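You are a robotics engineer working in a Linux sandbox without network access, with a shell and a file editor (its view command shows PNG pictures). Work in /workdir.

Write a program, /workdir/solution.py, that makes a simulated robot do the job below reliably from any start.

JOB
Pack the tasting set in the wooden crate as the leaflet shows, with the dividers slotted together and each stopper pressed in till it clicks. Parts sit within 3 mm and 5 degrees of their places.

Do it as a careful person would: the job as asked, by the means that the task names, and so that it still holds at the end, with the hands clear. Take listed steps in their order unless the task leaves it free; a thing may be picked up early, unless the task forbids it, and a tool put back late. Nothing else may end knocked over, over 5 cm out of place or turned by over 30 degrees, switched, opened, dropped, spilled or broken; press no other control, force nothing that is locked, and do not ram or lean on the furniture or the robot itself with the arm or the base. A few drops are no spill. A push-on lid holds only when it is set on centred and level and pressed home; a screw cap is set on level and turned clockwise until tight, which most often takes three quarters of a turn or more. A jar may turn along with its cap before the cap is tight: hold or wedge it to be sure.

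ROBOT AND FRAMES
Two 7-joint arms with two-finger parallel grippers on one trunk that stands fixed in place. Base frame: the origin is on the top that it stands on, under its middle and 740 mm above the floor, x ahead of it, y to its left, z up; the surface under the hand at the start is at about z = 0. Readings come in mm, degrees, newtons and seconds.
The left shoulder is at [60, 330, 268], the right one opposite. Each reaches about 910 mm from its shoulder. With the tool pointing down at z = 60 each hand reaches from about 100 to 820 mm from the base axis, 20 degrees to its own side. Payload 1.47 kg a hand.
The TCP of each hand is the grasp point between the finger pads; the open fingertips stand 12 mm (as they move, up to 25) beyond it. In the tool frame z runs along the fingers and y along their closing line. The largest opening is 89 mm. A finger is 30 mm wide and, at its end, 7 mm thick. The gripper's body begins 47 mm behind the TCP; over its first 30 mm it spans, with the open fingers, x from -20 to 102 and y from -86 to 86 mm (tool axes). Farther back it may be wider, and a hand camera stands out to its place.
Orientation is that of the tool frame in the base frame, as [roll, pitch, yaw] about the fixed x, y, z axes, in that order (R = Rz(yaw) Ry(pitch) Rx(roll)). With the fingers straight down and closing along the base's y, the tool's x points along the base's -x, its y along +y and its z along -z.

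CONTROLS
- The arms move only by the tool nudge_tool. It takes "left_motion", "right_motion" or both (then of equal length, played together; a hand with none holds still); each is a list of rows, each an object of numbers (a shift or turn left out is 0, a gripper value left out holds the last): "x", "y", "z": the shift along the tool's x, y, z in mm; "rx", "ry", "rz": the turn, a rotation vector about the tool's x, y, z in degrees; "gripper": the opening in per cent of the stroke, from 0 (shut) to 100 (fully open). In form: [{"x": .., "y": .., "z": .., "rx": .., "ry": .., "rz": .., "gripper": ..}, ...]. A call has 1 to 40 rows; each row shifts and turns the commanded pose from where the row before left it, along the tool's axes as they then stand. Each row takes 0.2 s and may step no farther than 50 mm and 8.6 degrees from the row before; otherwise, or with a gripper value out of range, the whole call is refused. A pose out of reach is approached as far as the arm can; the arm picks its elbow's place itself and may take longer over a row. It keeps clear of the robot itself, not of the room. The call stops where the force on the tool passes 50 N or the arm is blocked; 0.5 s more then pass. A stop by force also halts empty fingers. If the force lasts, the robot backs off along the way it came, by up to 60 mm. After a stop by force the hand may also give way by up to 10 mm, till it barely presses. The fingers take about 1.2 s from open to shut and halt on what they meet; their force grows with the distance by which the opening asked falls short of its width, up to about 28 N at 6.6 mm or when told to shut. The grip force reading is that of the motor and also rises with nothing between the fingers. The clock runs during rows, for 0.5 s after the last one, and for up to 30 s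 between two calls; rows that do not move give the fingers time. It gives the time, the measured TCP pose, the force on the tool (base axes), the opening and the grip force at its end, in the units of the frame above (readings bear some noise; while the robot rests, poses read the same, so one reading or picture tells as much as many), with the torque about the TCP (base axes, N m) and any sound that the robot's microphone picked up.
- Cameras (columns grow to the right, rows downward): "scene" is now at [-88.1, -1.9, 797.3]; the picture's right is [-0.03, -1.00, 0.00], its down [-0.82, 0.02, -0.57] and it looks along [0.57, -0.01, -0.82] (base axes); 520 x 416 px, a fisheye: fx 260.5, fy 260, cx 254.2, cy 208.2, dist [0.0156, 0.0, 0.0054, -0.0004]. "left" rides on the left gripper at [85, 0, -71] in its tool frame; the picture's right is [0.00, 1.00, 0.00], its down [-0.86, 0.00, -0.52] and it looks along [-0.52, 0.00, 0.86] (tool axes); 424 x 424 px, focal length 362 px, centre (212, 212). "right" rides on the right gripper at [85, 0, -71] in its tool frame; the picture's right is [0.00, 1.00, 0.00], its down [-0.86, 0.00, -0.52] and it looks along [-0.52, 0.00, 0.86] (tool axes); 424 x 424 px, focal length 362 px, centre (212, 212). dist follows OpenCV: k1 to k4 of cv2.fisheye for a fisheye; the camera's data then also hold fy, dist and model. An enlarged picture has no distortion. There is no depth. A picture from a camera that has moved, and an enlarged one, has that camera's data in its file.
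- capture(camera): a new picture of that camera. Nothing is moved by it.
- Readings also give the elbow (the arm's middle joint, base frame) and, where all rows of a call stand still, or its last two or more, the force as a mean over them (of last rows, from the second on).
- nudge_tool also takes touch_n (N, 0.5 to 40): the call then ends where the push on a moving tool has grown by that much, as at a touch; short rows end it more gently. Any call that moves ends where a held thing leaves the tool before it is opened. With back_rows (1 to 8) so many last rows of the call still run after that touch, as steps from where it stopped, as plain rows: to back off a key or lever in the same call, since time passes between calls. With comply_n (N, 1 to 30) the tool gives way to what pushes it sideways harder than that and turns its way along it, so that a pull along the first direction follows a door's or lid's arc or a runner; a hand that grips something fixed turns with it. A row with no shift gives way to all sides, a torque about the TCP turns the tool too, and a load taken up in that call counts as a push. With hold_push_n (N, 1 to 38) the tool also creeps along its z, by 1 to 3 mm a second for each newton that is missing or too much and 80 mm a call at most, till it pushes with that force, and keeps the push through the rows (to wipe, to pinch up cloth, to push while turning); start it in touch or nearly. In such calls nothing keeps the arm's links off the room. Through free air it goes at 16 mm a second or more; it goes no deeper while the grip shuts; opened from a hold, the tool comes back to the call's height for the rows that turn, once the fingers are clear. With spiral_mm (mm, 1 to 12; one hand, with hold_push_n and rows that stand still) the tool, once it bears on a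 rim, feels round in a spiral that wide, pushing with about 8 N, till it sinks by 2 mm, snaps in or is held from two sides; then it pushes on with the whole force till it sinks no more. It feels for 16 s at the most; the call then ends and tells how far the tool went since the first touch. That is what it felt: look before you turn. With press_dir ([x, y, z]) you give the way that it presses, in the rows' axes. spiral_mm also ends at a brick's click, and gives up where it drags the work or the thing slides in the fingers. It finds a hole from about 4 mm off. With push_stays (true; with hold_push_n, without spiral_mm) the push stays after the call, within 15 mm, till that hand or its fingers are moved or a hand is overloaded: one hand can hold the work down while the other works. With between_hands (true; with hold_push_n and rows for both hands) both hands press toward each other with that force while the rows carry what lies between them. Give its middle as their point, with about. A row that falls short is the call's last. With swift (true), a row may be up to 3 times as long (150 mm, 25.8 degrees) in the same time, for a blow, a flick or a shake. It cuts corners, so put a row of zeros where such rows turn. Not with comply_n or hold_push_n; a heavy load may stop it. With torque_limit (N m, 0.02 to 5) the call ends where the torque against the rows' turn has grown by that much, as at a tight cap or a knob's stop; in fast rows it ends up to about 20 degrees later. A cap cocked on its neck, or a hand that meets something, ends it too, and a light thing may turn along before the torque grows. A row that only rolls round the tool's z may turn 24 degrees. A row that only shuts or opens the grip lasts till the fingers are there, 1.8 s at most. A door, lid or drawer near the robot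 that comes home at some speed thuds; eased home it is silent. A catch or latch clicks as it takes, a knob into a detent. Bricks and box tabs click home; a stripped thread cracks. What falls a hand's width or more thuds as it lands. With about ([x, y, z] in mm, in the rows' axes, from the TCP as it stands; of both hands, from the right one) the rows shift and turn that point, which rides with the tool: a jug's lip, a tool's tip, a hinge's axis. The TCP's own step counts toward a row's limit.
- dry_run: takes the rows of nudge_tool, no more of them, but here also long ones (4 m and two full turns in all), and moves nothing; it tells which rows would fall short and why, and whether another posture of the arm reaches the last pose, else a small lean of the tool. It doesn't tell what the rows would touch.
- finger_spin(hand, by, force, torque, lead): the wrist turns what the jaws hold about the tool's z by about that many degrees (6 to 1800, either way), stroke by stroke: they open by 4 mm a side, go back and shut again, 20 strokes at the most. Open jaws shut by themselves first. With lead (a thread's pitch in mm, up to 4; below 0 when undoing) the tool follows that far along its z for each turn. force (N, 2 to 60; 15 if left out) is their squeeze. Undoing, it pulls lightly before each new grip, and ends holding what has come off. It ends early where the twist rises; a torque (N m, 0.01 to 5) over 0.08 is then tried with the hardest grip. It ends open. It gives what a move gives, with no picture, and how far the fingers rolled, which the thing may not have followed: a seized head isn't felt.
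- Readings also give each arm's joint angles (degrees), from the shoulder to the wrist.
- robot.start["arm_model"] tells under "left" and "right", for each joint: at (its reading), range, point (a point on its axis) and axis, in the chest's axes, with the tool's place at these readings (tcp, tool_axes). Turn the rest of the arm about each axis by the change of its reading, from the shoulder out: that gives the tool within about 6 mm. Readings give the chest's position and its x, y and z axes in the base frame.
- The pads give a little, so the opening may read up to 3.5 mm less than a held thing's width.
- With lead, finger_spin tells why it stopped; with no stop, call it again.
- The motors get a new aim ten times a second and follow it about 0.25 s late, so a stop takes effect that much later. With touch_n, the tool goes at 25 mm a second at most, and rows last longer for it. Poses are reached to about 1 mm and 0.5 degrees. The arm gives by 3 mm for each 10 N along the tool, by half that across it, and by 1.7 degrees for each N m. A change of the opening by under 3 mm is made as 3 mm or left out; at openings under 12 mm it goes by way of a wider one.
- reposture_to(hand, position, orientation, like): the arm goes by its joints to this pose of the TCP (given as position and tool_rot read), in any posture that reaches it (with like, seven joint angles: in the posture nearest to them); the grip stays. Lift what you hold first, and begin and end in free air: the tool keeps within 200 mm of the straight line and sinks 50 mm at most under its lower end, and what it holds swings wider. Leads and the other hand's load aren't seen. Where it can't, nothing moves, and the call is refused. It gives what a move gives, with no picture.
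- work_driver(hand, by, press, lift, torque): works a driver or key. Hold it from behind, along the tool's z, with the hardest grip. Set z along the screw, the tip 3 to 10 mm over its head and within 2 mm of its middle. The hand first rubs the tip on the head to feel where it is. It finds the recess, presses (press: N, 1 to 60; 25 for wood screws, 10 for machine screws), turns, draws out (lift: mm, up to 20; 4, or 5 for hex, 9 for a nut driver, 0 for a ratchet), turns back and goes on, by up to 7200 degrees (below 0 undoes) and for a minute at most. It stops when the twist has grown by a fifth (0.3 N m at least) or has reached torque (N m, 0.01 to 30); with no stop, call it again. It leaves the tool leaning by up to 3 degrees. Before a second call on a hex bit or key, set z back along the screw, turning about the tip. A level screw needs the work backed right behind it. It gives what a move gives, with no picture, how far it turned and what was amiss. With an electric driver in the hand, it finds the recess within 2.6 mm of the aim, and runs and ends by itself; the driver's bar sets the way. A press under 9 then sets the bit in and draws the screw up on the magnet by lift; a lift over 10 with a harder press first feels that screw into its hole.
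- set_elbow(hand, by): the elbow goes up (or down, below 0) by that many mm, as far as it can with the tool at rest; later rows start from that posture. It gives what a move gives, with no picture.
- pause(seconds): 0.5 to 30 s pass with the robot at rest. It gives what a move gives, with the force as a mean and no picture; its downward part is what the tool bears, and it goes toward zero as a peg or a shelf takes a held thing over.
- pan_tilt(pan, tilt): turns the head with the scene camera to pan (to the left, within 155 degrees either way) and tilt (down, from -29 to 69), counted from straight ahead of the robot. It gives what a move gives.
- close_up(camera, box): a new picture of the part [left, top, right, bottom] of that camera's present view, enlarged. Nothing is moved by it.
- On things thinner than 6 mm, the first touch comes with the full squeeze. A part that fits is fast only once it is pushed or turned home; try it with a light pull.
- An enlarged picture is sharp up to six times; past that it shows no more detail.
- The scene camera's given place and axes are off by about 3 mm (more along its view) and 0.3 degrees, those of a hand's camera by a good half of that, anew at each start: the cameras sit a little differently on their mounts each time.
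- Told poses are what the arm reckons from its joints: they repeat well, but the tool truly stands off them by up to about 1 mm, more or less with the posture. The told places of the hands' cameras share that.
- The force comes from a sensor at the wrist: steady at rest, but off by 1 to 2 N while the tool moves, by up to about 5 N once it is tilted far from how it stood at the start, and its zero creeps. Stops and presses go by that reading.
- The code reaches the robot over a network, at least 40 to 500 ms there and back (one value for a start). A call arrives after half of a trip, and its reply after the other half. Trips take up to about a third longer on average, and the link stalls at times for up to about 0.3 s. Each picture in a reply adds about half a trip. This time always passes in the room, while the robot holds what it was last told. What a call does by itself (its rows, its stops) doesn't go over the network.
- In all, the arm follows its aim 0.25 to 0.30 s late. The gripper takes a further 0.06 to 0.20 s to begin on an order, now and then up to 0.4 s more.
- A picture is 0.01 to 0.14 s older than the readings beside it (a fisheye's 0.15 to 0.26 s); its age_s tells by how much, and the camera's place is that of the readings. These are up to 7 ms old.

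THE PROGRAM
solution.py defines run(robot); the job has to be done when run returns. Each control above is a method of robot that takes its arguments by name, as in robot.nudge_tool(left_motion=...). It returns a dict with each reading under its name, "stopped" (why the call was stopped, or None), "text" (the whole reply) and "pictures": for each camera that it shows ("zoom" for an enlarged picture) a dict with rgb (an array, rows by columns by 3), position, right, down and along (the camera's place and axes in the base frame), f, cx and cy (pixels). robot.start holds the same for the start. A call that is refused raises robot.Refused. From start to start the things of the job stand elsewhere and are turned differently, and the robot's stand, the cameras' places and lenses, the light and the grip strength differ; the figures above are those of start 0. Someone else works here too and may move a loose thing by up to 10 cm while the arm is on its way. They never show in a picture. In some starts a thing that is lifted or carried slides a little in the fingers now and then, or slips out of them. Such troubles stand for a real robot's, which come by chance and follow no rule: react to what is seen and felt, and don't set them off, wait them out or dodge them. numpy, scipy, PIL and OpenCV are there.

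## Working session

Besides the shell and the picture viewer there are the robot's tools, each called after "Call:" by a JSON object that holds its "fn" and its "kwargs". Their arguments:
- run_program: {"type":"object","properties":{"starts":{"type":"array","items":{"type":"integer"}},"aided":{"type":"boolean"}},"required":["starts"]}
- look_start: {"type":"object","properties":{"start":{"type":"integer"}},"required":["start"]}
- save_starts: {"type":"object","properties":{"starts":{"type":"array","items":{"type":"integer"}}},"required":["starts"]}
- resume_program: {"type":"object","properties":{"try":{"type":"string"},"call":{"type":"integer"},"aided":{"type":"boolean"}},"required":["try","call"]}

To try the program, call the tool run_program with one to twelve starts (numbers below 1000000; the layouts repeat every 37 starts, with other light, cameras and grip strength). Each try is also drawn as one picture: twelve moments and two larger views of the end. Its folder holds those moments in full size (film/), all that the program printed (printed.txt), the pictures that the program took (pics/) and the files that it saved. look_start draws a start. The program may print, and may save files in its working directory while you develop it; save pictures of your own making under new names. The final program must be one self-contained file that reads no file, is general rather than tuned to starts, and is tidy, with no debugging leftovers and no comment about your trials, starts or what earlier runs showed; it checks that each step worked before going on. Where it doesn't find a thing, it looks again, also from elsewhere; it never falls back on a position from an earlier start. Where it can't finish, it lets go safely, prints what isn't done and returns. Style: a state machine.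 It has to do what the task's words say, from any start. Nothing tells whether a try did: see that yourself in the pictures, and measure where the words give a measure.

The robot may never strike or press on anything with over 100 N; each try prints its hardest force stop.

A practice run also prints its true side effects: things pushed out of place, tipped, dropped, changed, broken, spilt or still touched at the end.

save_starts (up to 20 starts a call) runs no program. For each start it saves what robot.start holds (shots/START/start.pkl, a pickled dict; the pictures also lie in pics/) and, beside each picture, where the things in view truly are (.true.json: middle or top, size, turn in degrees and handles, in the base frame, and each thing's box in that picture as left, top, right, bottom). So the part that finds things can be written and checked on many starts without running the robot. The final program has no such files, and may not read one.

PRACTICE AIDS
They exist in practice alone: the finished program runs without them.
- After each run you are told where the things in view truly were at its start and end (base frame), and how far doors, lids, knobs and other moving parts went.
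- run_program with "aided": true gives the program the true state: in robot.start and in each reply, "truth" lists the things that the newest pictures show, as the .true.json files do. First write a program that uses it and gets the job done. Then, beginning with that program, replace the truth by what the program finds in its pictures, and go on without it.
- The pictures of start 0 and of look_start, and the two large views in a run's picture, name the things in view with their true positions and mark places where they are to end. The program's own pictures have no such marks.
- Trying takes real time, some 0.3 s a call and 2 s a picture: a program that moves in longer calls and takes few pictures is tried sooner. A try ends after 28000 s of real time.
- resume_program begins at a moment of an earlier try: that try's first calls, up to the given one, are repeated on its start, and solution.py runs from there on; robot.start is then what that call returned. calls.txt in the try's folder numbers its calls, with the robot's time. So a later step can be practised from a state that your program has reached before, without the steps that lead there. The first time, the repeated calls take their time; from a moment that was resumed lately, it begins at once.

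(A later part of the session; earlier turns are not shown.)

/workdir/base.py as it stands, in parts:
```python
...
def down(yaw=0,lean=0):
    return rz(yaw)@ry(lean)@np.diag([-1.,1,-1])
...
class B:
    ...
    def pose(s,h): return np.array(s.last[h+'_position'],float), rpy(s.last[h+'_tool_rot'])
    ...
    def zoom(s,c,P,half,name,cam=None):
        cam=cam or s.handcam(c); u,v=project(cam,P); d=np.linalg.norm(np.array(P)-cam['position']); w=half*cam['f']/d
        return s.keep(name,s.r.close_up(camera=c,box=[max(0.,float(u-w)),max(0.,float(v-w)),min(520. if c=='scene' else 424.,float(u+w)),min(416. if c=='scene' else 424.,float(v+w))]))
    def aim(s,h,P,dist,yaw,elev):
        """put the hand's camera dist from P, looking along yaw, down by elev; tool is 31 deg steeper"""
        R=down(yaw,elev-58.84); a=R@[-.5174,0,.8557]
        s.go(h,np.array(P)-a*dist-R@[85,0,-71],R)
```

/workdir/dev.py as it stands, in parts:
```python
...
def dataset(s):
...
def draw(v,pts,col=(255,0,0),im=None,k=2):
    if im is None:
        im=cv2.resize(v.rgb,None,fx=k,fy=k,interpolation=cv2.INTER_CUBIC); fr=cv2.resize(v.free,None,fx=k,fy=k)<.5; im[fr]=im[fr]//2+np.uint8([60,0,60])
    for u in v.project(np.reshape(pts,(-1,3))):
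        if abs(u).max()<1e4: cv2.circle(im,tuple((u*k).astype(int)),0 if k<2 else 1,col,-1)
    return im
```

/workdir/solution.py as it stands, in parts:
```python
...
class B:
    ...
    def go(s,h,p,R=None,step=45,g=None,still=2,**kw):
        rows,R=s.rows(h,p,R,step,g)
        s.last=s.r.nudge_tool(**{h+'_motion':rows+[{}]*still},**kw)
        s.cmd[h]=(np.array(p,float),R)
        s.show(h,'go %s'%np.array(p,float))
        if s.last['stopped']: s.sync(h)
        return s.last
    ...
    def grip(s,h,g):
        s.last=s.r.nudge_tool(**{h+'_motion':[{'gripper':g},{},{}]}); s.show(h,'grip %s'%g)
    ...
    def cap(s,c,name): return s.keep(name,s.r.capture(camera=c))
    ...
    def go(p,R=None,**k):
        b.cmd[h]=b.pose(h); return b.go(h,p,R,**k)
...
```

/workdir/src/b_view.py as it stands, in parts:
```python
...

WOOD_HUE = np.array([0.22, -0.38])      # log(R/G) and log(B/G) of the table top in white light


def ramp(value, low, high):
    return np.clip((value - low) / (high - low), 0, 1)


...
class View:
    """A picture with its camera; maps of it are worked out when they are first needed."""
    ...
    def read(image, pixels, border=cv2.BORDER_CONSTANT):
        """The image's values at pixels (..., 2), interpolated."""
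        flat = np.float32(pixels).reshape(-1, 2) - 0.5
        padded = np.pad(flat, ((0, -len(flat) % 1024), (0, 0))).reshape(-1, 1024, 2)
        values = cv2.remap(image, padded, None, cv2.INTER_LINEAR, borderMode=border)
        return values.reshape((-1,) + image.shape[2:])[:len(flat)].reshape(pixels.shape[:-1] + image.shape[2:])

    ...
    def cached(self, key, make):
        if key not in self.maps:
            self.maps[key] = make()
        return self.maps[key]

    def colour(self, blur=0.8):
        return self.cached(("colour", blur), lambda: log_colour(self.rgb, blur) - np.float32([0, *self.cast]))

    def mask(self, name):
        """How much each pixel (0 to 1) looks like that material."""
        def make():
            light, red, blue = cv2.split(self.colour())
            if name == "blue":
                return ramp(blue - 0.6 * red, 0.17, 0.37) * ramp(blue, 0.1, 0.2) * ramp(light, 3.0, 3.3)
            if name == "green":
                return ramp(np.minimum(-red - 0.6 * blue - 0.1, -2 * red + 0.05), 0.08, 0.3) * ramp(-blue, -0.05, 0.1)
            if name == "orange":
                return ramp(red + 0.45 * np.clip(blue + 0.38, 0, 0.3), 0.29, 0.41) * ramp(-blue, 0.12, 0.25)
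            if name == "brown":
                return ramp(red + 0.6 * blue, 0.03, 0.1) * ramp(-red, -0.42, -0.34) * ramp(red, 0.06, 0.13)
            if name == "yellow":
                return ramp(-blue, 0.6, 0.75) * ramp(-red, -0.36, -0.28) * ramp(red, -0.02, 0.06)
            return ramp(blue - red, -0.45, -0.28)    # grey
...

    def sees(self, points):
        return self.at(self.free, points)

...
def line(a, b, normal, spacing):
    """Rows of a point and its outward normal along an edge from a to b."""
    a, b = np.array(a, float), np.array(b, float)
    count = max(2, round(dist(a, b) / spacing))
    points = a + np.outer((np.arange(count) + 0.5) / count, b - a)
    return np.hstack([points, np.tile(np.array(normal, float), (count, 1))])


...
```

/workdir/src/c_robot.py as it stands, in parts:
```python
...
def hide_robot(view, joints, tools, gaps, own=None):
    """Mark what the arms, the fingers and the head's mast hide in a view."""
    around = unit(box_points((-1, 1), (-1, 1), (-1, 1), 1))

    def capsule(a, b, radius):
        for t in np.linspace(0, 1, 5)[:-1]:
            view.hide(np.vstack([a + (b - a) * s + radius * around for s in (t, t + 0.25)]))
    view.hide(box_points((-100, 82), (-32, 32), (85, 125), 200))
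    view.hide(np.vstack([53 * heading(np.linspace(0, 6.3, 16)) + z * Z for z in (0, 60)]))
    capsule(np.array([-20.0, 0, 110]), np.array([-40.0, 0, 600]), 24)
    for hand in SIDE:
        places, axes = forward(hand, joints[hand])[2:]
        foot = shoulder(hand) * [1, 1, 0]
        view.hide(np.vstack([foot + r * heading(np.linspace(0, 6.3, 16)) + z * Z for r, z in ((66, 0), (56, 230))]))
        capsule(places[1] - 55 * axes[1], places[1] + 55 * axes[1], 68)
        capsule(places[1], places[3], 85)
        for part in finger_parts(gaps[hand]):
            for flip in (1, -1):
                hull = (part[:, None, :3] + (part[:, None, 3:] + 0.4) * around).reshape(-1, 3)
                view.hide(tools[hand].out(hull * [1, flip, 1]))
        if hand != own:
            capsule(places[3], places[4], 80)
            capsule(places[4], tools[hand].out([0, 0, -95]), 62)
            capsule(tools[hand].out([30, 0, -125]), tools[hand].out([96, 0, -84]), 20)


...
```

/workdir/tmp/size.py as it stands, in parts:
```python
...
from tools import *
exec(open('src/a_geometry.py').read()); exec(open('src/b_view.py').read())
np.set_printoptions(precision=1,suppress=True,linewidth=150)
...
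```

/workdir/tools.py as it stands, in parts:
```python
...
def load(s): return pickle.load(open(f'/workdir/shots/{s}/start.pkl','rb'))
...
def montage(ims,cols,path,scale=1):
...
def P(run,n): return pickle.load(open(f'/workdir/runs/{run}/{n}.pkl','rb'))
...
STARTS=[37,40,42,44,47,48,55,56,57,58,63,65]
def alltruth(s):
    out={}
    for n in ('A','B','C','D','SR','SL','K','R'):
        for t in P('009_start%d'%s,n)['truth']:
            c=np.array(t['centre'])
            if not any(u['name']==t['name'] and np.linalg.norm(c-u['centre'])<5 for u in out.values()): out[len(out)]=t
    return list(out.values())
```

Call:
{"fn": "resume_program", "kwargs": {"try": "runs/011_start0", "call": 131, "aided": true}}

```text
start 0: the program crashed; ended at 224 s after 11 calls; force stops 0; side effects: none; picture: runs/012_start0/film.png
truly, at the start (base frame, mm): wooden crate middle [315.0, 130.0, 35.0], turned -90.0 degrees; long divider middle [355.0, 398.0, 32.0], turned -90.0 degrees; long divider middle [395.0, 398.0, 32.0], turned -90.0 degrees; short divider middle [235.0, 390.0, 32.0], turned -90.0 degrees; short divider middle [275.0, 390.0, 32.0], turned -90.0 degrees; short divider middle [315.0, 390.0, 32.0], turned -90.0 degrees; blue bottle middle [309.0, -264.0, 57.0], turned 121.0 degrees; blue shot glass middle [180.0, -100.0, 39.0], turned -58.0 degrees; blue shot glass middle [272.0, -108.0, 39.0], turned -18.0 degrees; blue shot glass middle [363.0, -172.0, 39.0], turned -92.0 degrees; green bottle middle [383.0, -264.0, 57.0], turned -152.0 degrees; green shot glass middle [77.0, -59.0, 30.0], turned 83.0 degrees; green shot glass middle [314.0, -35.0, 39.0], turned 107.0 degrees; green shot glass middle [394.0, -106.0, 39.0], turned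 90.0 degrees; orange bottle middle [232.0, -249.0, 57.0], turned -92.0 degrees; orange shot glass middle [394.0, -42.0, 39.0], turned 90.0 degrees
truly, at the end (base frame, mm): wooden crate middle [315.0, 130.0, 35.0], turned -90.0 degrees; long divider middle [287.0, 130.0, 38.0], turned -90.0 degrees; long divider middle [344.0, 130.0, 38.0], turned -90.0 degrees; short divider middle [316.0, 187.0, 38.0], turned 0.0 degrees; short divider middle [315.0, 130.0, 38.0], turned 0.0 degrees; short divider middle [315.0, 72.0, 38.0], turned 0.0 degrees; blue bottle middle [309.0, -264.0, 57.0], turned 121.0 degrees; blue shot glass middle [372.0, 159.0, 45.0], turned -58.0 degrees; blue shot glass middle [272.0, -108.0, 39.0], turned -18.0 degrees; blue shot glass middle [363.0, -172.0, 39.0], turned -92.0 degrees; green bottle middle [317.0, 217.0, 63.0], turned -152.0 degrees; green shot glass middle [77.0, -59.0, 30.0], turned 83.0 degrees; orange bottle middle [256.0, 216.0, 63.0], turned -92.0 degrees; orange shot glass middle [259.0, 160.0, 45.0], turned 90.0 degrees; orange shot glass middle [23.0, -165.0, 30.0], turned 30.0 degrees; orange shot glass middle [307.0, -170.0, 39.0], turned 90.0 degrees
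go [230.  35. 130.] r [230.1, 35.0, 130.1] F [0.0, 0.4, 0.3] gap 39.6 0.1 | 213.4 []
[195.7  33.3] 665
go [195.7  33.3 100. ] r [195.9, 33.3, 99.9] F [0.1, 0.0, 0.5] gap 39.6 0.0 | 215.0 []
go [195.7  33.3 100. ] r [196.0, 33.3, 100.0] F [0.3, 0.2, 0.3] gap 31.5 0.1 | 216.2 []
go [195.7  33.3  46.7] r [195.1, 33.9, 47.6] F [-0.2, -0.3, 3.2] gap 31.5 0.0 | 219.4 []
grip 0 r [195.0, 33.2, 46.6] F [0.1, 0.3, 0.2] gap 24.0 27.9 | 221.0 []
go [195.7  33.3 110. ] r [195.4, 33.2, 110.3] F [0.3, 0.8, 0.0] gap 0.0 12.5 | 222.6 ['stopped in row 6 (right hand): the held thing left the tool; the commanded pose is now the measured one']
  sync r [195.4, 33.2, 110.1] F [0.3, 0.6, 0.0] gap 0.0 19.4 | 223.7 []
Traceback (most recent call last):
  File "solution.py", line 84, in run
    go([s[0],s[1],22+24.7],R,step=10,touch_n=4); b.grip(h,0); go([s[0],s[1],110],R,step=20); b.cap(h,'held'); b.zoom(h,[s[0],s[1],88],30,'heldz')
                                                                                                              ~~~~~~^^^^^^^^^^^^^^^^^^^^^^^^^^^^^
  File "solution.py", line 60, in zoom
    cam=cam or s.handcam(c); u,v=project(cam,P); d=np.linalg.norm(np.array(P)-cam['position']); w=half*cam['f']/d
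               ~~~~~~~~~^^^
  File "solution.py", line 58, in handcam
    return dict(position=p+R@[85,0,-71],right=R@[0,1,0],down=R@[-.8557,0,-.5174],along=R@[-.5174,0,.8557],f=s.r.start['pictures'][h]['f'],cx=212,cy=212)
                                                                                                            ~~~~~~~~~~~~~~~~~~~~~^^^
KeyError: 'right'
```

```bash
cd /workdir && sed -i "s/f=s.r.start\['pictures'\]\[h\]\['f'\]/f=362/" base.py solution.py && python -c "
from tools import *
r='012_start0'
names=['look','pre','held']
montage([cv2.resize(P(r,n)['rgb'],(560,560),interpolation=cv2.INTER_CUBIC) for n in names],3,'tmp/m.png')
"
```

```text
(no output)
```

View /workdir/tmp/m.png

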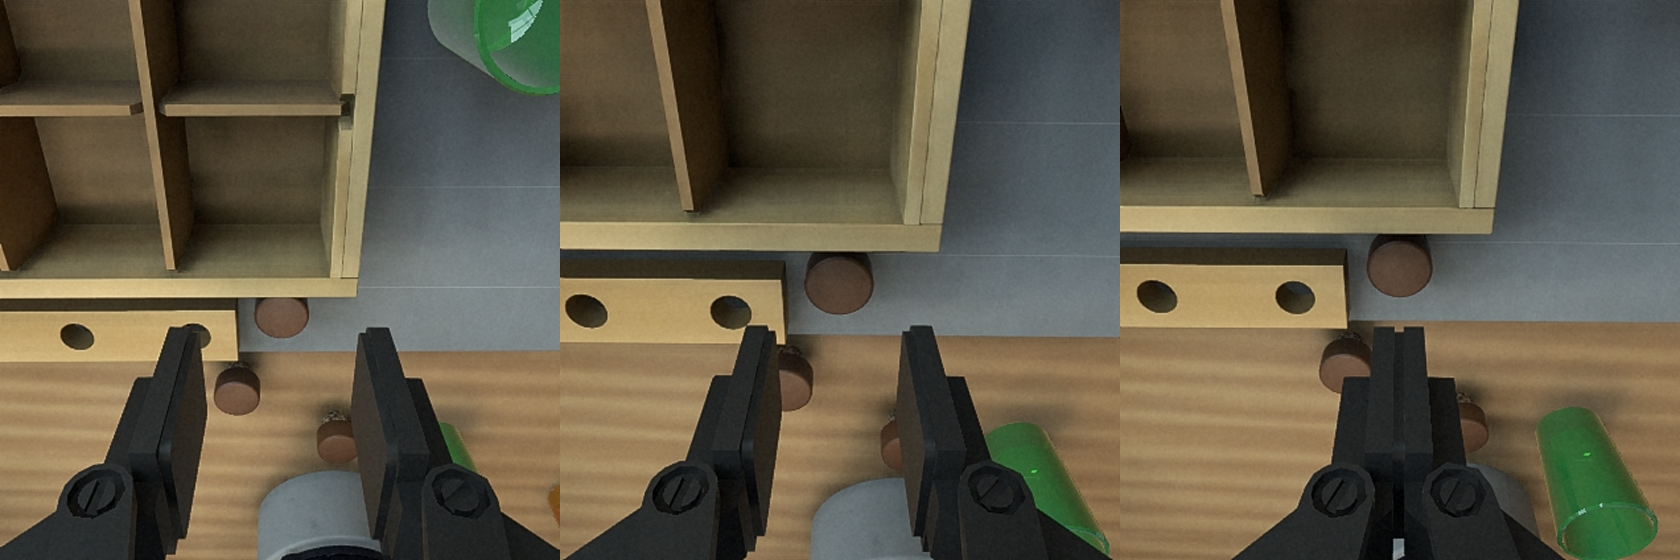

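```bash
cd /workdir && python - <<'EOF'
s=open('solution.py').read()
s=s.replace("""    go([s[0],s[1],22+24.7],R,step=10,touch_n=4); b.grip(h,0); go([s[0],s[1],110],R,step=20); b.cap(h,'held');""","""    for _ in range(3):
        b.grip(h,34); go([s[0],s[1],48.5],R,step=10,touch_n=4); b.grip(h,0); go([s[0],s[1],110],R,step=20)
        if b.last[h+'_finger_gap']>10: break
    b.cap(h,'held');""")
open('solution.py','w').write(s)
EOF
```

```text
(no output)
```

Call:
{"fn": "resume_program", "kwargs": {"try": "runs/011_start0", "call": 131, "aided": true}}

```text
start 0: the program ran to its end; ended at 250 s after 36 calls; force stops 0; side effects: none; picture: runs/013_start0/film.png
truly, at the start (base frame, mm): wooden crate middle [315.0, 130.0, 35.0], turned -90.0 degrees; long divider middle [355.0, 398.0, 32.0], turned -90.0 degrees; long divider middle [395.0, 398.0, 32.0], turned -90.0 degrees; short divider middle [235.0, 390.0, 32.0], turned -90.0 degrees; short divider middle [275.0, 390.0, 32.0], turned -90.0 degrees; short divider middle [315.0, 390.0, 32.0], turned -90.0 degrees; blue bottle middle [309.0, -264.0, 57.0], turned 121.0 degrees; blue shot glass middle [180.0, -100.0, 39.0], turned -58.0 degrees; blue shot glass middle [272.0, -108.0, 39.0], turned -18.0 degrees; blue shot glass middle [363.0, -172.0, 39.0], turned -92.0 degrees; green bottle middle [383.0, -264.0, 57.0], turned -152.0 degrees; green shot glass middle [77.0, -59.0, 30.0], turned 83.0 degrees; green shot glass middle [314.0, -35.0, 39.0], turned 107.0 degrees; green shot glass middle [394.0, -106.0, 39.0], turned 90.0 degrees; orange bottle middle [232.0, -249.0, 57.0], turned -92.0 degrees; orange shot glass middle [394.0, -42.0, 39.0], turned 90.0 degrees
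truly, at the end (base frame, mm): wooden crate middle [315.0, 130.0, 35.0], turned -90.0 degrees; long divider middle [287.0, 130.0, 38.0], turned -90.0 degrees; long divider middle [344.0, 130.0, 38.0], turned -90.0 degrees; short divider middle [316.0, 187.0, 38.0], turned 0.0 degrees; short divider middle [315.0, 130.0, 38.0], turned 0.0 degrees; short divider middle [315.0, 72.0, 38.0], turned 0.0 degrees; blue shot glass middle [372.0, 159.0, 45.0], turned -58.0 degrees; blue shot glass middle [272.0, -108.0, 39.0], turned -18.0 degrees; blue shot glass middle [363.0, -172.0, 39.0], turned -92.0 degrees; green bottle middle [317.0, 217.0, 63.0], turned -152.0 degrees; green shot glass middle [77.0, -59.0, 30.0], turned 83.0 degrees; green shot glass middle [314.0, -35.0, 39.0], turned 107.0 degrees; green shot glass middle [394.0, -106.0, 39.0], turned 90.0 degrees; orange bottle middle [256.0, 217.0, 63.0], turned -92.0 degrees; orange shot glass middle [259.0, 160.0, 45.0], turned 90.0 degrees; orange shot glass middle [23.0, -165.0, 30.0], turned 30.0 degrees
] gap 31.5 0.0 | 216.0 []
grip 34 r [196.1, 34.2, 100.3] F [0.2, 0.3, 0.2] gap 31.5 0.0 | 217.2 []
go [196.7  33.7  48.5] r [196.8, 33.0, 48.3] F [0.0, 0.5, -0.1] gap 31.5 0.0 | 220.3 []
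grip 0 r [196.8, 33.0, 48.2] F [0.3, 0.7, 0.0] gap 24.0 28.1 | 221.9 []
go [196.7  33.7 110. ] r [197.1, 33.9, 110.1] F [0.1, 0.3, 0.0] gap 24.0 27.8 | 223.7 []
go [196.7  33.7 190. ] r [195.8, 33.3, 190.3] F [0.2, 0.5, -0.3] gap 24.0 27.9 | 225.2 []
go [317. 217. 190.] r [316.9, 217.7, 190.0] F [0.1, 0.3, 0.1] gap 24.0 27.8 | 227.4 []
go [317. 217. 160.] r [317.0, 216.8, 159.9] F [0.3, 0.4, -0.1] gap 24.0 27.5 | 228.6 []
go [317. 217. 160.] r [317.2, 216.9, 160.0] F [0.1, 0.4, 0.1] gap 24.0 28.2 | 229.8 []
go [317. 217. 150.] r [317.3, 217.2, 149.8] F [-0.1, 0.3, 0.1] gap 24.0 28.3 | 231.5 []
go [317.3 217.2 146.8] r [317.3, 217.1, 146.8] F [0.2, 0.6, -0.1] gap 24.0 28.0 | 233.0 []
go [317.3 217.1 143.8] r [317.2, 217.5, 144.1] F [0.1, 0.2, -0.3] gap 24.0 28.0 | 234.4 []
go [317.2 217.5 141.1] r [317.4, 217.4, 141.3] F [0.3, 0.3, 0.0] gap 24.0 27.7 | 235.8 []
go [317.4 217.4 138.3] r [317.4, 217.5, 138.0] F [0.0, 0.6, -0.1] gap 24.0 27.8 | 237.2 []
go [317.4 217.5 135. ] r [317.6, 217.9, 136.9] F [0.4, 0.2, 3.0] gap 24.0 27.7 | 238.6 []
go [317.6 217.9 133.9] r [317.5, 218.1, 136.7] F [0.4, 0.1, 6.6] gap 24.0 27.2 | 240.1 []
go [317.5 218.1 133.7] r [317.9, 218.8, 136.5] F [-0.2, -1.2, 10.7] gap 24.0 28.0 | 241.5 []
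go [317.9 218.8 133.5] r [318.5, 219.4, 136.2] F [-0.9, -2.4, 13.9] gap 24.0 28.2 | 242.9 []
go [318.5 219.4 133.2] r [318.7, 219.8, 136.0] F [-1.2, -2.6, 17.6] gap 24.0 28.2 | 244.3 []
grip 36 r [318.6, 219.6, 136.3] F [0.2, 0.1, 0.3] gap 32.4 0.1 | 246.4 []
go [317. 217. 190.] r [315.7, 215.2, 176.9] F [0.1, 0.4, 0.1] gap 32.4 0.0 | 247.8 []
go [400. 200. 190.] r [399.9, 199.8, 189.9] F [-0.2, 0.5, 0.2] gap 32.4 0.0 | 250.1 []
[('wooden cr', [315.0, 130.0, 35.0], 0), ('long divi', [287.0, 130.0, 38.0], 0), ('long divi', [344.0, 130.0, 38.0], 0), ('short div', [316.0, 187.0, 38.0], 0), ('short div', [315.0, 130.0, 38.0], 0), ('short div', [315.0, 72.0, 38.0], 0), ('blue bott', [309.0, -264.0, 57.0], 0), ('blue shot', [372.0, 159.0, 45.0], 0), ('blue shot', [272.0, -108.0, 39.0], 0), ('blue shot', [363.0, -172.0, 39.0], 0), ('green bot', [317.0, 217.0, 63.0], 0), ('green sho', [77.0, -59.0, 30.0], 0), ('green sho', [314.0, -35.0, 39.0], 0), ('green sho', [394.0, -106.0, 39.0], 0), ('orange bo', [256.0, 217.0, 63.0], 0), ('orange sh', [259.0, 160.0, 45.0], 0)]
```

```bash
cd /workdir && python -c "
from tools import *
r='013_start0'
names=['held','heldz','over','over2','in4','in8','after','afterz']
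montage([cv2.resize(P(r,n)['rgb'],(424,424),interpolation=cv2.INTER_CUBIC) for n in names],4,'tmp/m.png')
"
```

```text
(no output)
```

View /workdir/tmp/m.png

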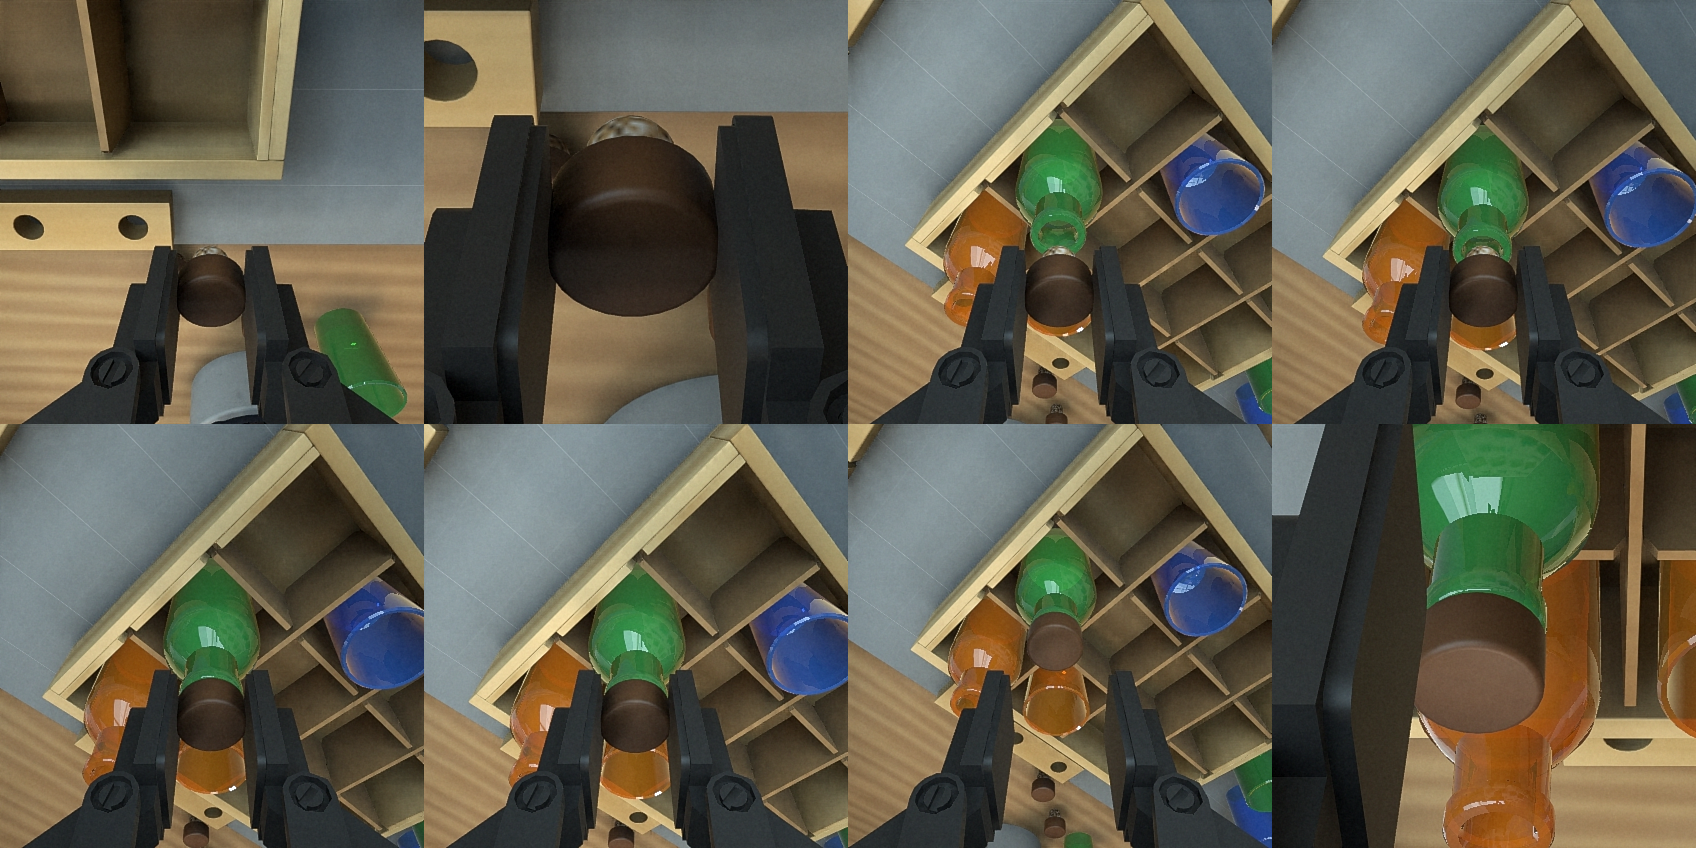

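```bash
cd /workdir && tail -2 runs/013_start0/calls.txt && cat base.py > solution.py && cat >> solution.py <<'EOF'

def run(robot):
    b=B(robot)
    def show(h,tag):
        L=b.last; print(tag,h[0],L[h+'_position'],'F',L[h+'_wrist_force'],'gap',L[h+'_finger_gap'],L[h+'_finger_force'],'|',L['clock'],[l[:170] for l in L['text'].split('\n') if not l.startswith(('left_','right_','chest','clock','head','left joints','right joints'))])
    b.show=show; h='right'
    b.last=robot.pause(seconds=.5); b.cmd={k:b.pose(k) for k in ('left','right')}
    def go(p,R=None,**k):
        b.cmd[h]=b.pose(h); return b.go(h,p,R,**k)
    go([317,217,170],down(-135),g=0); go([317,217,160],g=0); go([317,217,140],step=4,touch_n=3)
    for k in range(14):
        b.cmd[h]=b.pose(h); p=b.pose(h)[0]
        b.go(h,p-[0,0,3],step=3,still=2)
        if b.last[h+'_wrist_force'][2]>42: break
    print(list(b.last.keys()))
    go([317,217,220]); go([317,217,220])
    b.aim(h,[317,217,110],200,-180,35); b.zoom(h,[317,217,110],30,'afterz')
EOF
```

```text
166 250.1 s nudge_tool
167 250.1 s close_up
```

Call:
{"fn": "resume_program", "kwargs": {"try": "runs/013_start0", "call": 167, "aided": true}}

```text
start 0: the program ran to its end; ended at 276 s after 20 calls; force stops 0; side effects: none; picture: runs/014_start0/film.png
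truly, at the start (base frame, mm): wooden crate middle [315.0, 130.0, 35.0], turned -90.0 degrees; long divider middle [355.0, 398.0, 32.0], turned -90.0 degrees; long divider middle [395.0, 398.0, 32.0], turned -90.0 degrees; short divider middle [235.0, 390.0, 32.0], turned -90.0 degrees; short divider middle [275.0, 390.0, 32.0], turned -90.0 degrees; short divider middle [315.0, 390.0, 32.0], turned -90.0 degrees; blue bottle middle [309.0, -264.0, 57.0], turned 121.0 degrees; blue shot glass middle [180.0, -100.0, 39.0], turned -58.0 degrees; blue shot glass middle [272.0, -108.0, 39.0], turned -18.0 degrees; blue shot glass middle [363.0, -172.0, 39.0], turned -92.0 degrees; green bottle middle [383.0, -264.0, 57.0], turned -152.0 degrees; green shot glass middle [77.0, -59.0, 30.0], turned 83.0 degrees; green shot glass middle [314.0, -35.0, 39.0], turned 107.0 degrees; green shot glass middle [394.0, -106.0, 39.0], turned 90.0 degrees; orange bottle middle [232.0, -249.0, 57.0], turned -92.0 degrees; orange shot glass middle [394.0, -42.0, 39.0], turned 90.0 degrees
truly, at the end (base frame, mm): wooden crate middle [316.0, 131.0, 35.0], turned -90.0 degrees; long divider middle [287.0, 131.0, 38.0], turned -90.0 degrees; long divider middle [345.0, 131.0, 38.0], turned -90.0 degrees; short divider middle [316.0, 188.0, 38.0], turned 0.0 degrees; short divider middle [316.0, 131.0, 38.0], turned 0.0 degrees; short divider middle [316.0, 74.0, 38.0], turned 0.0 degrees; blue bottle middle [309.0, -264.0, 57.0], turned 121.0 degrees; blue shot glass middle [373.0, 160.0, 45.0], turned -58.0 degrees; blue shot glass middle [272.0, -108.0, 39.0], turned -18.0 degrees; green bottle middle [320.0, 221.0, 63.0], turned -151.0 degrees; green shot glass middle [77.0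, -59.0, 30.0], turned 83.0 degrees; green shot glass middle [314.0, -35.0, 39.0], turned 107.0 degrees; green shot glass middle [394.0, -106.0, 39.0], turned 90.0 degrees; orange bottle middle [256.0, 218.0, 63.0], turned -92.0 degrees; orange shot glass middle [260.0, 161.0, 45.0], turned 90.0 degrees; orange shot glass middle [23.0, -165.0, 30.0], turned 30.0 degrees
go [317. 217. 170.] r [317.4, 217.2, 169.3] F [0.5, 0.1, 0.0] gap 0.0 22.8 | 253.4 []
go [317. 217. 160.] r [316.6, 216.7, 159.9] F [0.2, 0.2, 0.0] gap 0.0 22.8 | 254.6 []
go [317. 217. 140.] r [317.2, 217.0, 146.6] F [0.1, -0.2, 1.1] gap 0.0 22.3 | 256.2 ["stopped in row 5 (right hand): the force on the tool changed by as much as was asked; the commanded pose now lies on the row's line, as far along as the tool got"]
  sync r [317.3, 217.0, 146.6] F [0.2, -0.1, 0.7] gap 0.0 22.1 | 257.3 []
go [317.3 217.  143.6] r [317.6, 217.5, 146.6] F [-0.5, -0.6, 4.7] gap 0.0 22.1 | 258.5 []
go [317.6 217.5 143.6] r [317.5, 217.5, 146.4] F [-0.4, -1.5, 8.3] gap 0.0 21.9 | 259.7 []
go [317.5 217.5 143.4] r [318.0, 218.6, 146.4] F [-0.9, -2.4, 12.5] gap 0.0 21.9 | 260.9 []
go [318.  218.6 143.4] r [318.7, 219.9, 146.5] F [-1.5, -3.1, 16.4] gap 0.0 22.2 | 262.1 []
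go [318.7 219.9 143.5] r [318.8, 219.6, 146.2] F [-1.7, -3.5, 19.9] gap 0.0 22.0 | 263.3 []
go [318.8 219.6 143.2] r [318.9, 219.9, 145.5] F [-2.7, -5.3, 23.7] gap 0.0 22.1 | 264.5 ['heard: snap']
go [318.9 219.9 142.5] r [319.2, 220.3, 145.4] F [-3.1, -5.6, 27.5] gap 0.0 21.9 | 265.7 []
go [319.2 220.3 142.4] r [319.8, 221.7, 145.4] F [-3.7, -7.0, 31.8] gap 0.0 22.0 | 266.9 []
go [319.8 221.7 142.4] r [320.1, 221.6, 145.2] F [-4.1, -9.2, 35.9] gap 0.0 22.6 | 268.1 []
go [320.1 221.6 142.2] r [320.4, 221.7, 145.0] F [-5.0, -11.1, 40.3] gap 0.0 22.1 | 269.3 []
go [320.4 221.7 142. ] r [320.6, 221.6, 144.9] F [-5.1, -11.4, 44.0] gap 0.0 22.2 | 270.5 []
['stopped', 'text', 'clock', 'left_position', 'left_tool_rot', 'left_wrist_force', 'left_mean force', 'left_wrist_torque', 'left_finger_gap', 'left_finger_force', 'left_joint angles', 'left_elbow', 'right_position', 'right_tool_rot', 'right_wrist_force', 'right_mean force', 'right_wrist_torque', 'right_finger_gap', 'right_finger_force', 'right_joint angles', 'right_elbow', "right joints allow a turn about the tool's z of", 'chest position', 'chest axes', 'head pan, tilt', 'truth', 'pictures']
go [317. 217. 220.] r [313.5, 213.9, 188.7] F [0.0, 0.0, 0.4] gap 0.0 22.6 | 271.9 []
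go [317. 217. 220.] r [317.3, 217.0, 220.1] F [0.2, 0.5, 0.3] gap 0.0 23.0 | 273.1 []
go [374.4 217.  194.1] r [374.2, 217.1, 193.8] F [0.0, 0.1, 0.2] gap 0.0 22.8 | 275.5 []
```

```bash
cd /workdir
cat > tmp/masks.py <<'EOF'
exec(open('/workdir/dev.py').read())
ims=[]
for s,n in ((40,'B'),(42,'A'),(55,'SR'),(63,'C'),(65,'B'),(58,'D')):
    v=dataset(s)[n]
    m=np.dstack([v.mask('orange'),v.mask('green'),v.mask('blue')])+v.mask('brown')[...,None]*[.7,.0,.7]+v.mask('yellow')[...,None]*[.4,.4,0]
    ims+= [cv2.resize(v.rgb,(424,424)),cv2.resize((m.clip(0,1)*255).astype(np.uint8),(424,424))]
montage(ims,4,'tmp/m.png')
EOF
python tmp/masks.py
```

```text
(no output)
```

View /workdir/tmp/m.png

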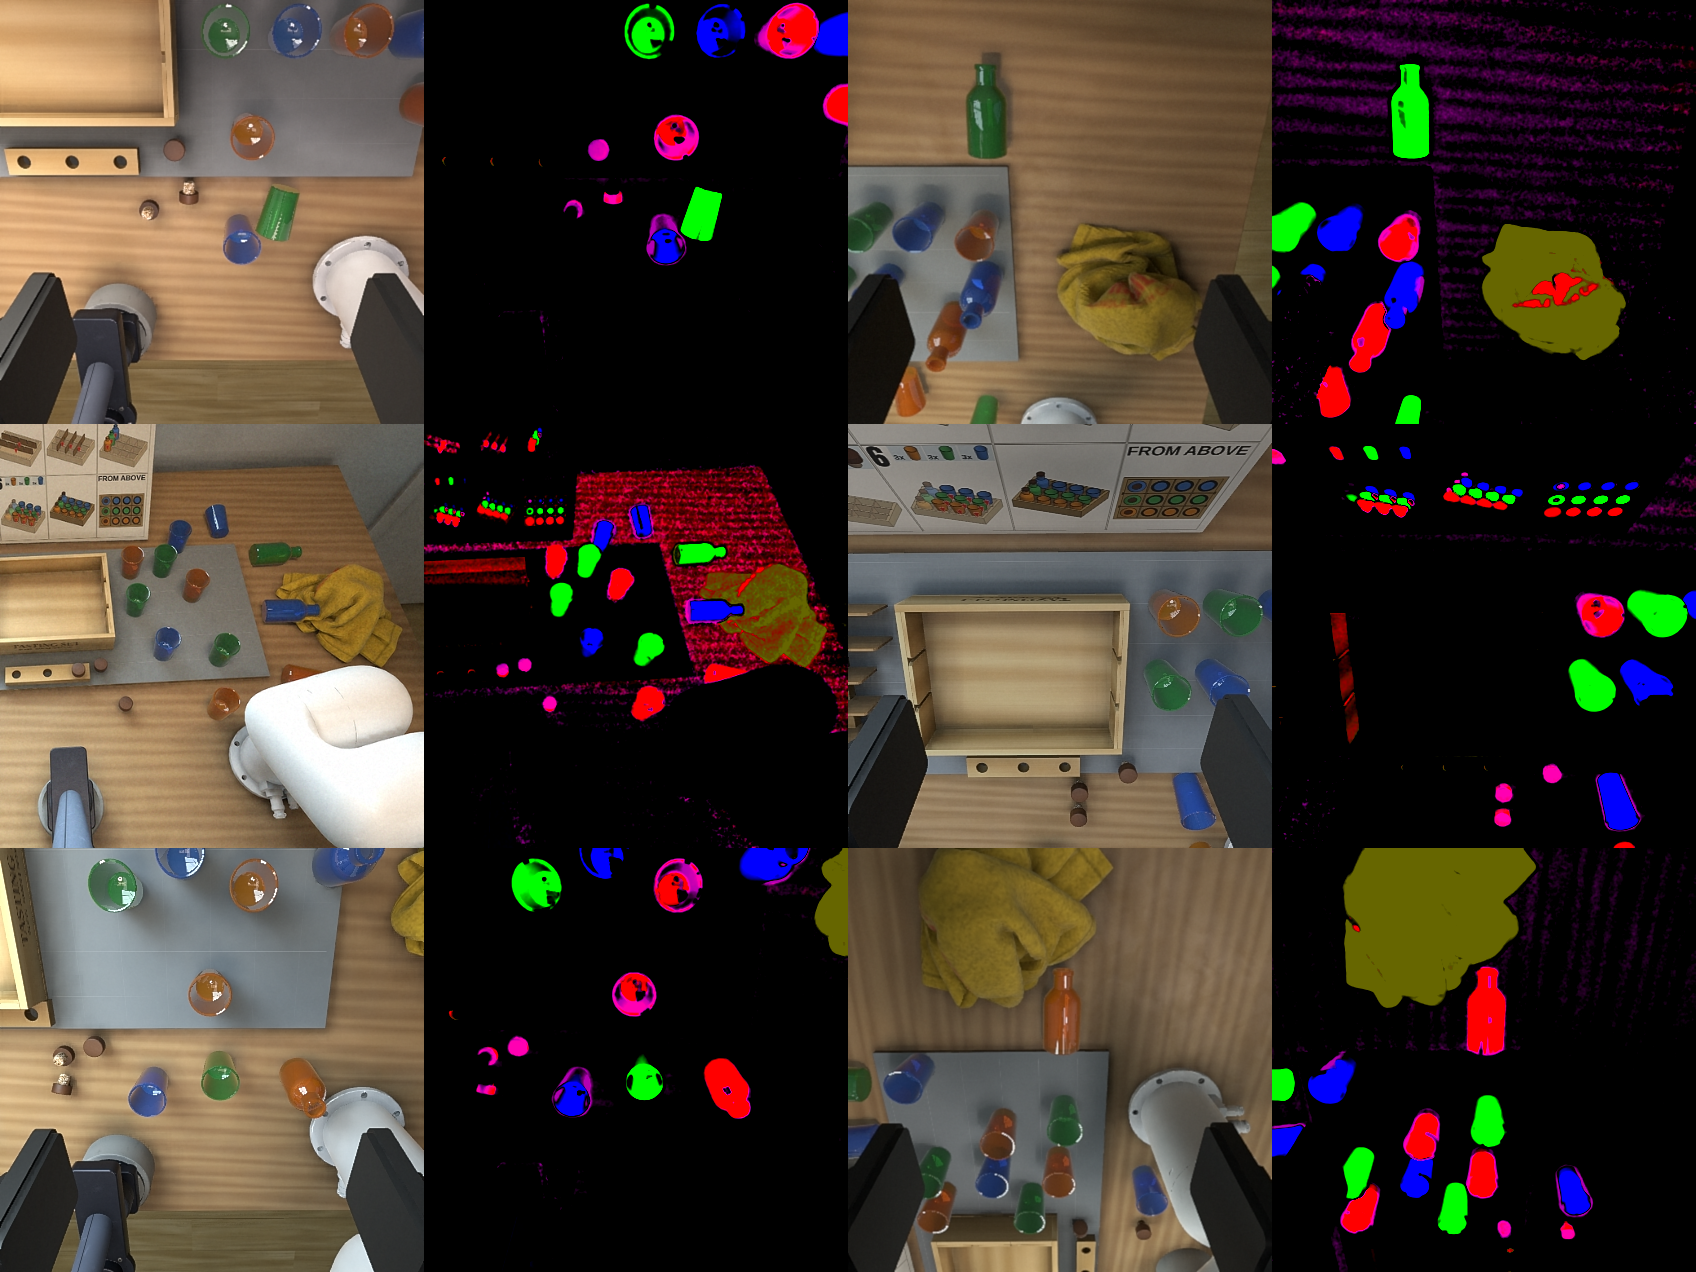

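```bash
cd /workdir && cat > tmp/hue.py <<'EOF'
exec(open('/workdir/dev.py').read())
import pickle,os
DS={s:dataset(s) for s in STARTS}
for s in DS:
    for v in DS[s].values(): v.maps={}
pickle.dump({s:{n:dict(rgb=v.rgb,cast=v.cast,p=v.pose.p,R=v.pose.R,f=v.f,centre=v.centre,free=v.free) for n,v in V.items()} for s,V in DS.items()},open('tmp/ds.pkl','wb'))
panels=[]
for s in STARTS:
    V=DS[s]; T=alltruth(s); im=np.zeros((300,300,3),np.uint8)
    cv2.line(im,(100,0),(100,300),(60,60,60)); cv2.line(im,(0,60),(300,60),(60,60,60))
    for r in (.2,.4,.6): cv2.line(im,(int(100+r*220),0),(int(100+r*220),300),(35,35,35))
    for b in (.2,.4,.6,.8): cv2.line(im,(0,int(60+b*220)),(300,int(60+b*220)),(35,35,35))
    def put(h,col):
        for _,r,b in h.reshape(-1,3):
            u,w=int(100+r*220),int(60-b*220)
            if 0<=u<300 and 0<=w<300: im[w,u]=col
    rng=np.random.default_rng(0)
    for n,col in (('SR',(255,255,255)),('A',(0,255,255)),('B',(0,255,255)),('D',(0,255,255))):
        v=V[n]; pts=np.vstack([np.c_[rng.uniform(630,680,200),rng.uniform(-500,-300,200),np.zeros(200)],np.c_[rng.uniform(-30,60,200),rng.uniform(-130,-70,200),np.zeros(200)]])
        pts=pts[v.sees(pts)>.9]
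        if len(pts): put(v.at(v.colour(),pts),col)
        for t in T:
            if 'orange' in t['name']:
                pts=np.array(t['centre'])+rng.uniform(-12,12,(150,3)); pts=pts[v.sees(pts)>.9]
                if len(pts): put(v.at(v.colour(),pts),(255,90,0) if n!='SR' else (255,0,120))
    cv2.putText(im,str(s),(5,15),0,.5,(255,255,0)); panels.append(im)
montage(panels,6,'tmp/m.png')
EOF
python tmp/hue.py
```

```text
(no output)
```

View /workdir/tmp/m.png

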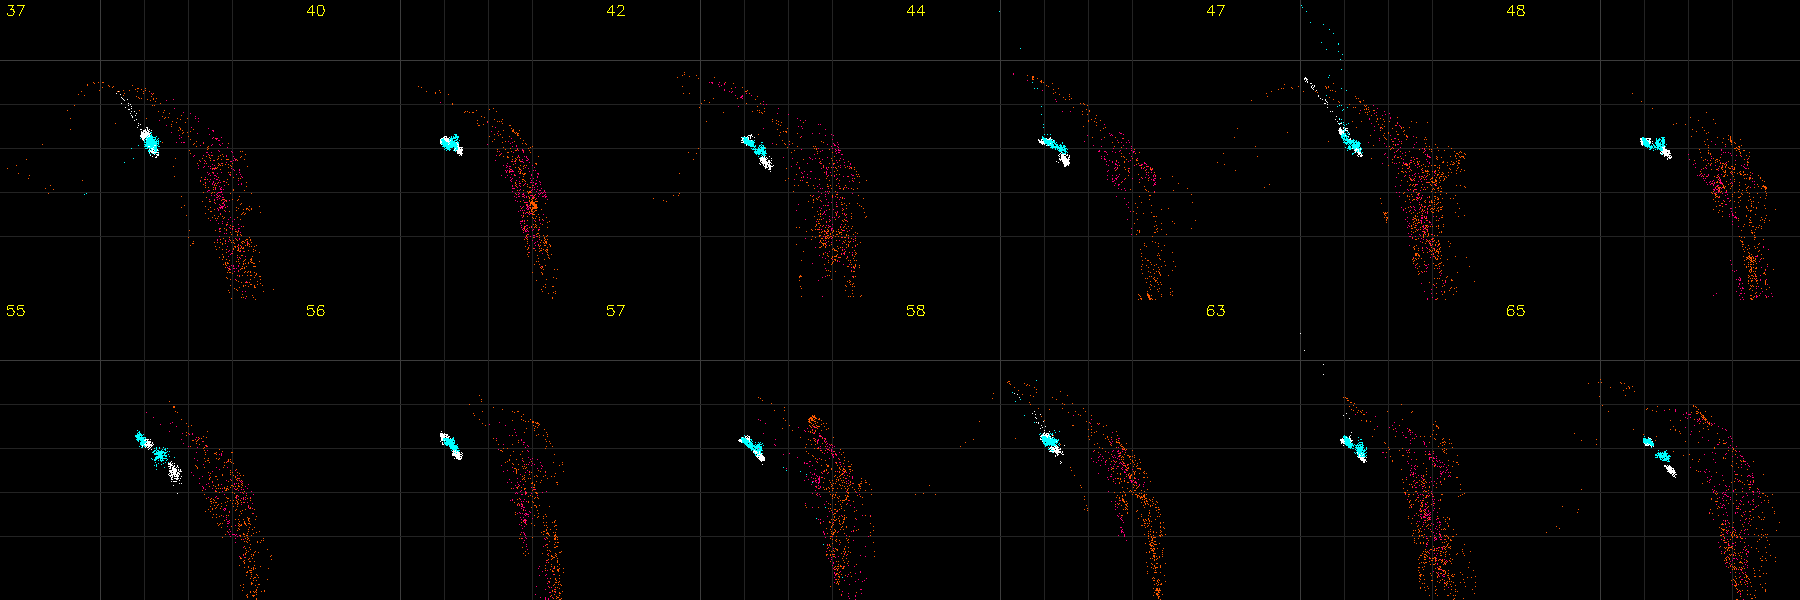

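```bash
cd /workdir && python - <<'EOF'
s=open('src/b_view.py').read()
a=s.index('            if name == "orange":'); b=s.index('            if name == "yellow":')
s=s[:a]+'''            if name == "orange":
                return ramp(np.maximum(red + blue, red - 0.48), -0.08, 0.0) * ramp(red, 0.1, 0.2) * ramp(-blue, 0.05, 0.15)
            if name == "brown":
                return ramp(red + blue, -0.07, 0.0) * ramp(red, 0.08, 0.15) * ramp(-red, -0.56, -0.46) * ramp(-blue, -0.05, 0.03)
'''+s[b:]
s=s.replace('''    def sees(self, points):''','''    def tint(self, name, blur):
        """A map that rises wherever that colour lies over any background."""
        return self.cached((name, blur), lambda: self.colour(blur) @ np.float32(TINTS[name]))

    def sees(self, points):''')
s=s.replace('''in white light


def ramp''','''in white light
COLOURS = ("orange", "green", "blue")   # the crate's rows, from the front
TINTS = {"orange": (-0.15, 1.0, 0.0), "green": (-0.15, -0.9, -0.3), "blue": (-0.15, -0.5, 0.7), "brown": (-0.5, 0.6, 0.3)}


def ramp''',1)
open('src/b_view.py','w').write(s)
s=open('src/c_robot.py').read()
s=s.replace("capsule(np.array([-20.0, 0, 110]), np.array([-40.0, 0, 600]), 24)","capsule(np.array([-20.0, 0, 110]), np.array([-90.0, 0, 520]), 22)")
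open('src/c_robot.py','w').write(s)
s=open('dev.py').read()
s+='''
_DS=None
def cached_dataset(s):
    global _DS
    if _DS is None: _DS=pickle.load(open('/workdir/tmp/ds.pkl','rb'))
    V={}
    for n,d in _DS[s].items():
        v=View(dict(rgb=d['rgb'],position=d['p'],right=d['R'][:,0],down=d['R'][:,1],along=d['R'][:,2],f=d['f'],cx=d['centre'][0],cy=d['centre'][1]),d['cast']); v.free=d['free'].copy(); V[n]=v
    return V
'''
open('dev.py','w').write(s)
EOF
python tmp/hue.py; cat > tmp/t.py <<'EOF'
exec(open('/workdir/dev.py').read())
ims=[]
for s,n in ((40,'SR'),(42,'SL'),(55,'B')):
    ims.append(cv2.resize(draw(cached_dataset(s)[n],np.zeros((1,3))),(600,600)))
c=P('008_start3','mast1'); ims.append(cv2.resize(c['rgb'],(600,600)))
c=P('008_start3','mast2'); ims.append(cv2.resize(c['rgb'],(600,600)))
c=P('006_start0','bottle'); ims.append(cv2.resize(c['rgb'],(600,600)))
montage(ims,3,'tmp/m.png')
EOF
python tmp/t.py
```

```text
(no output)
```

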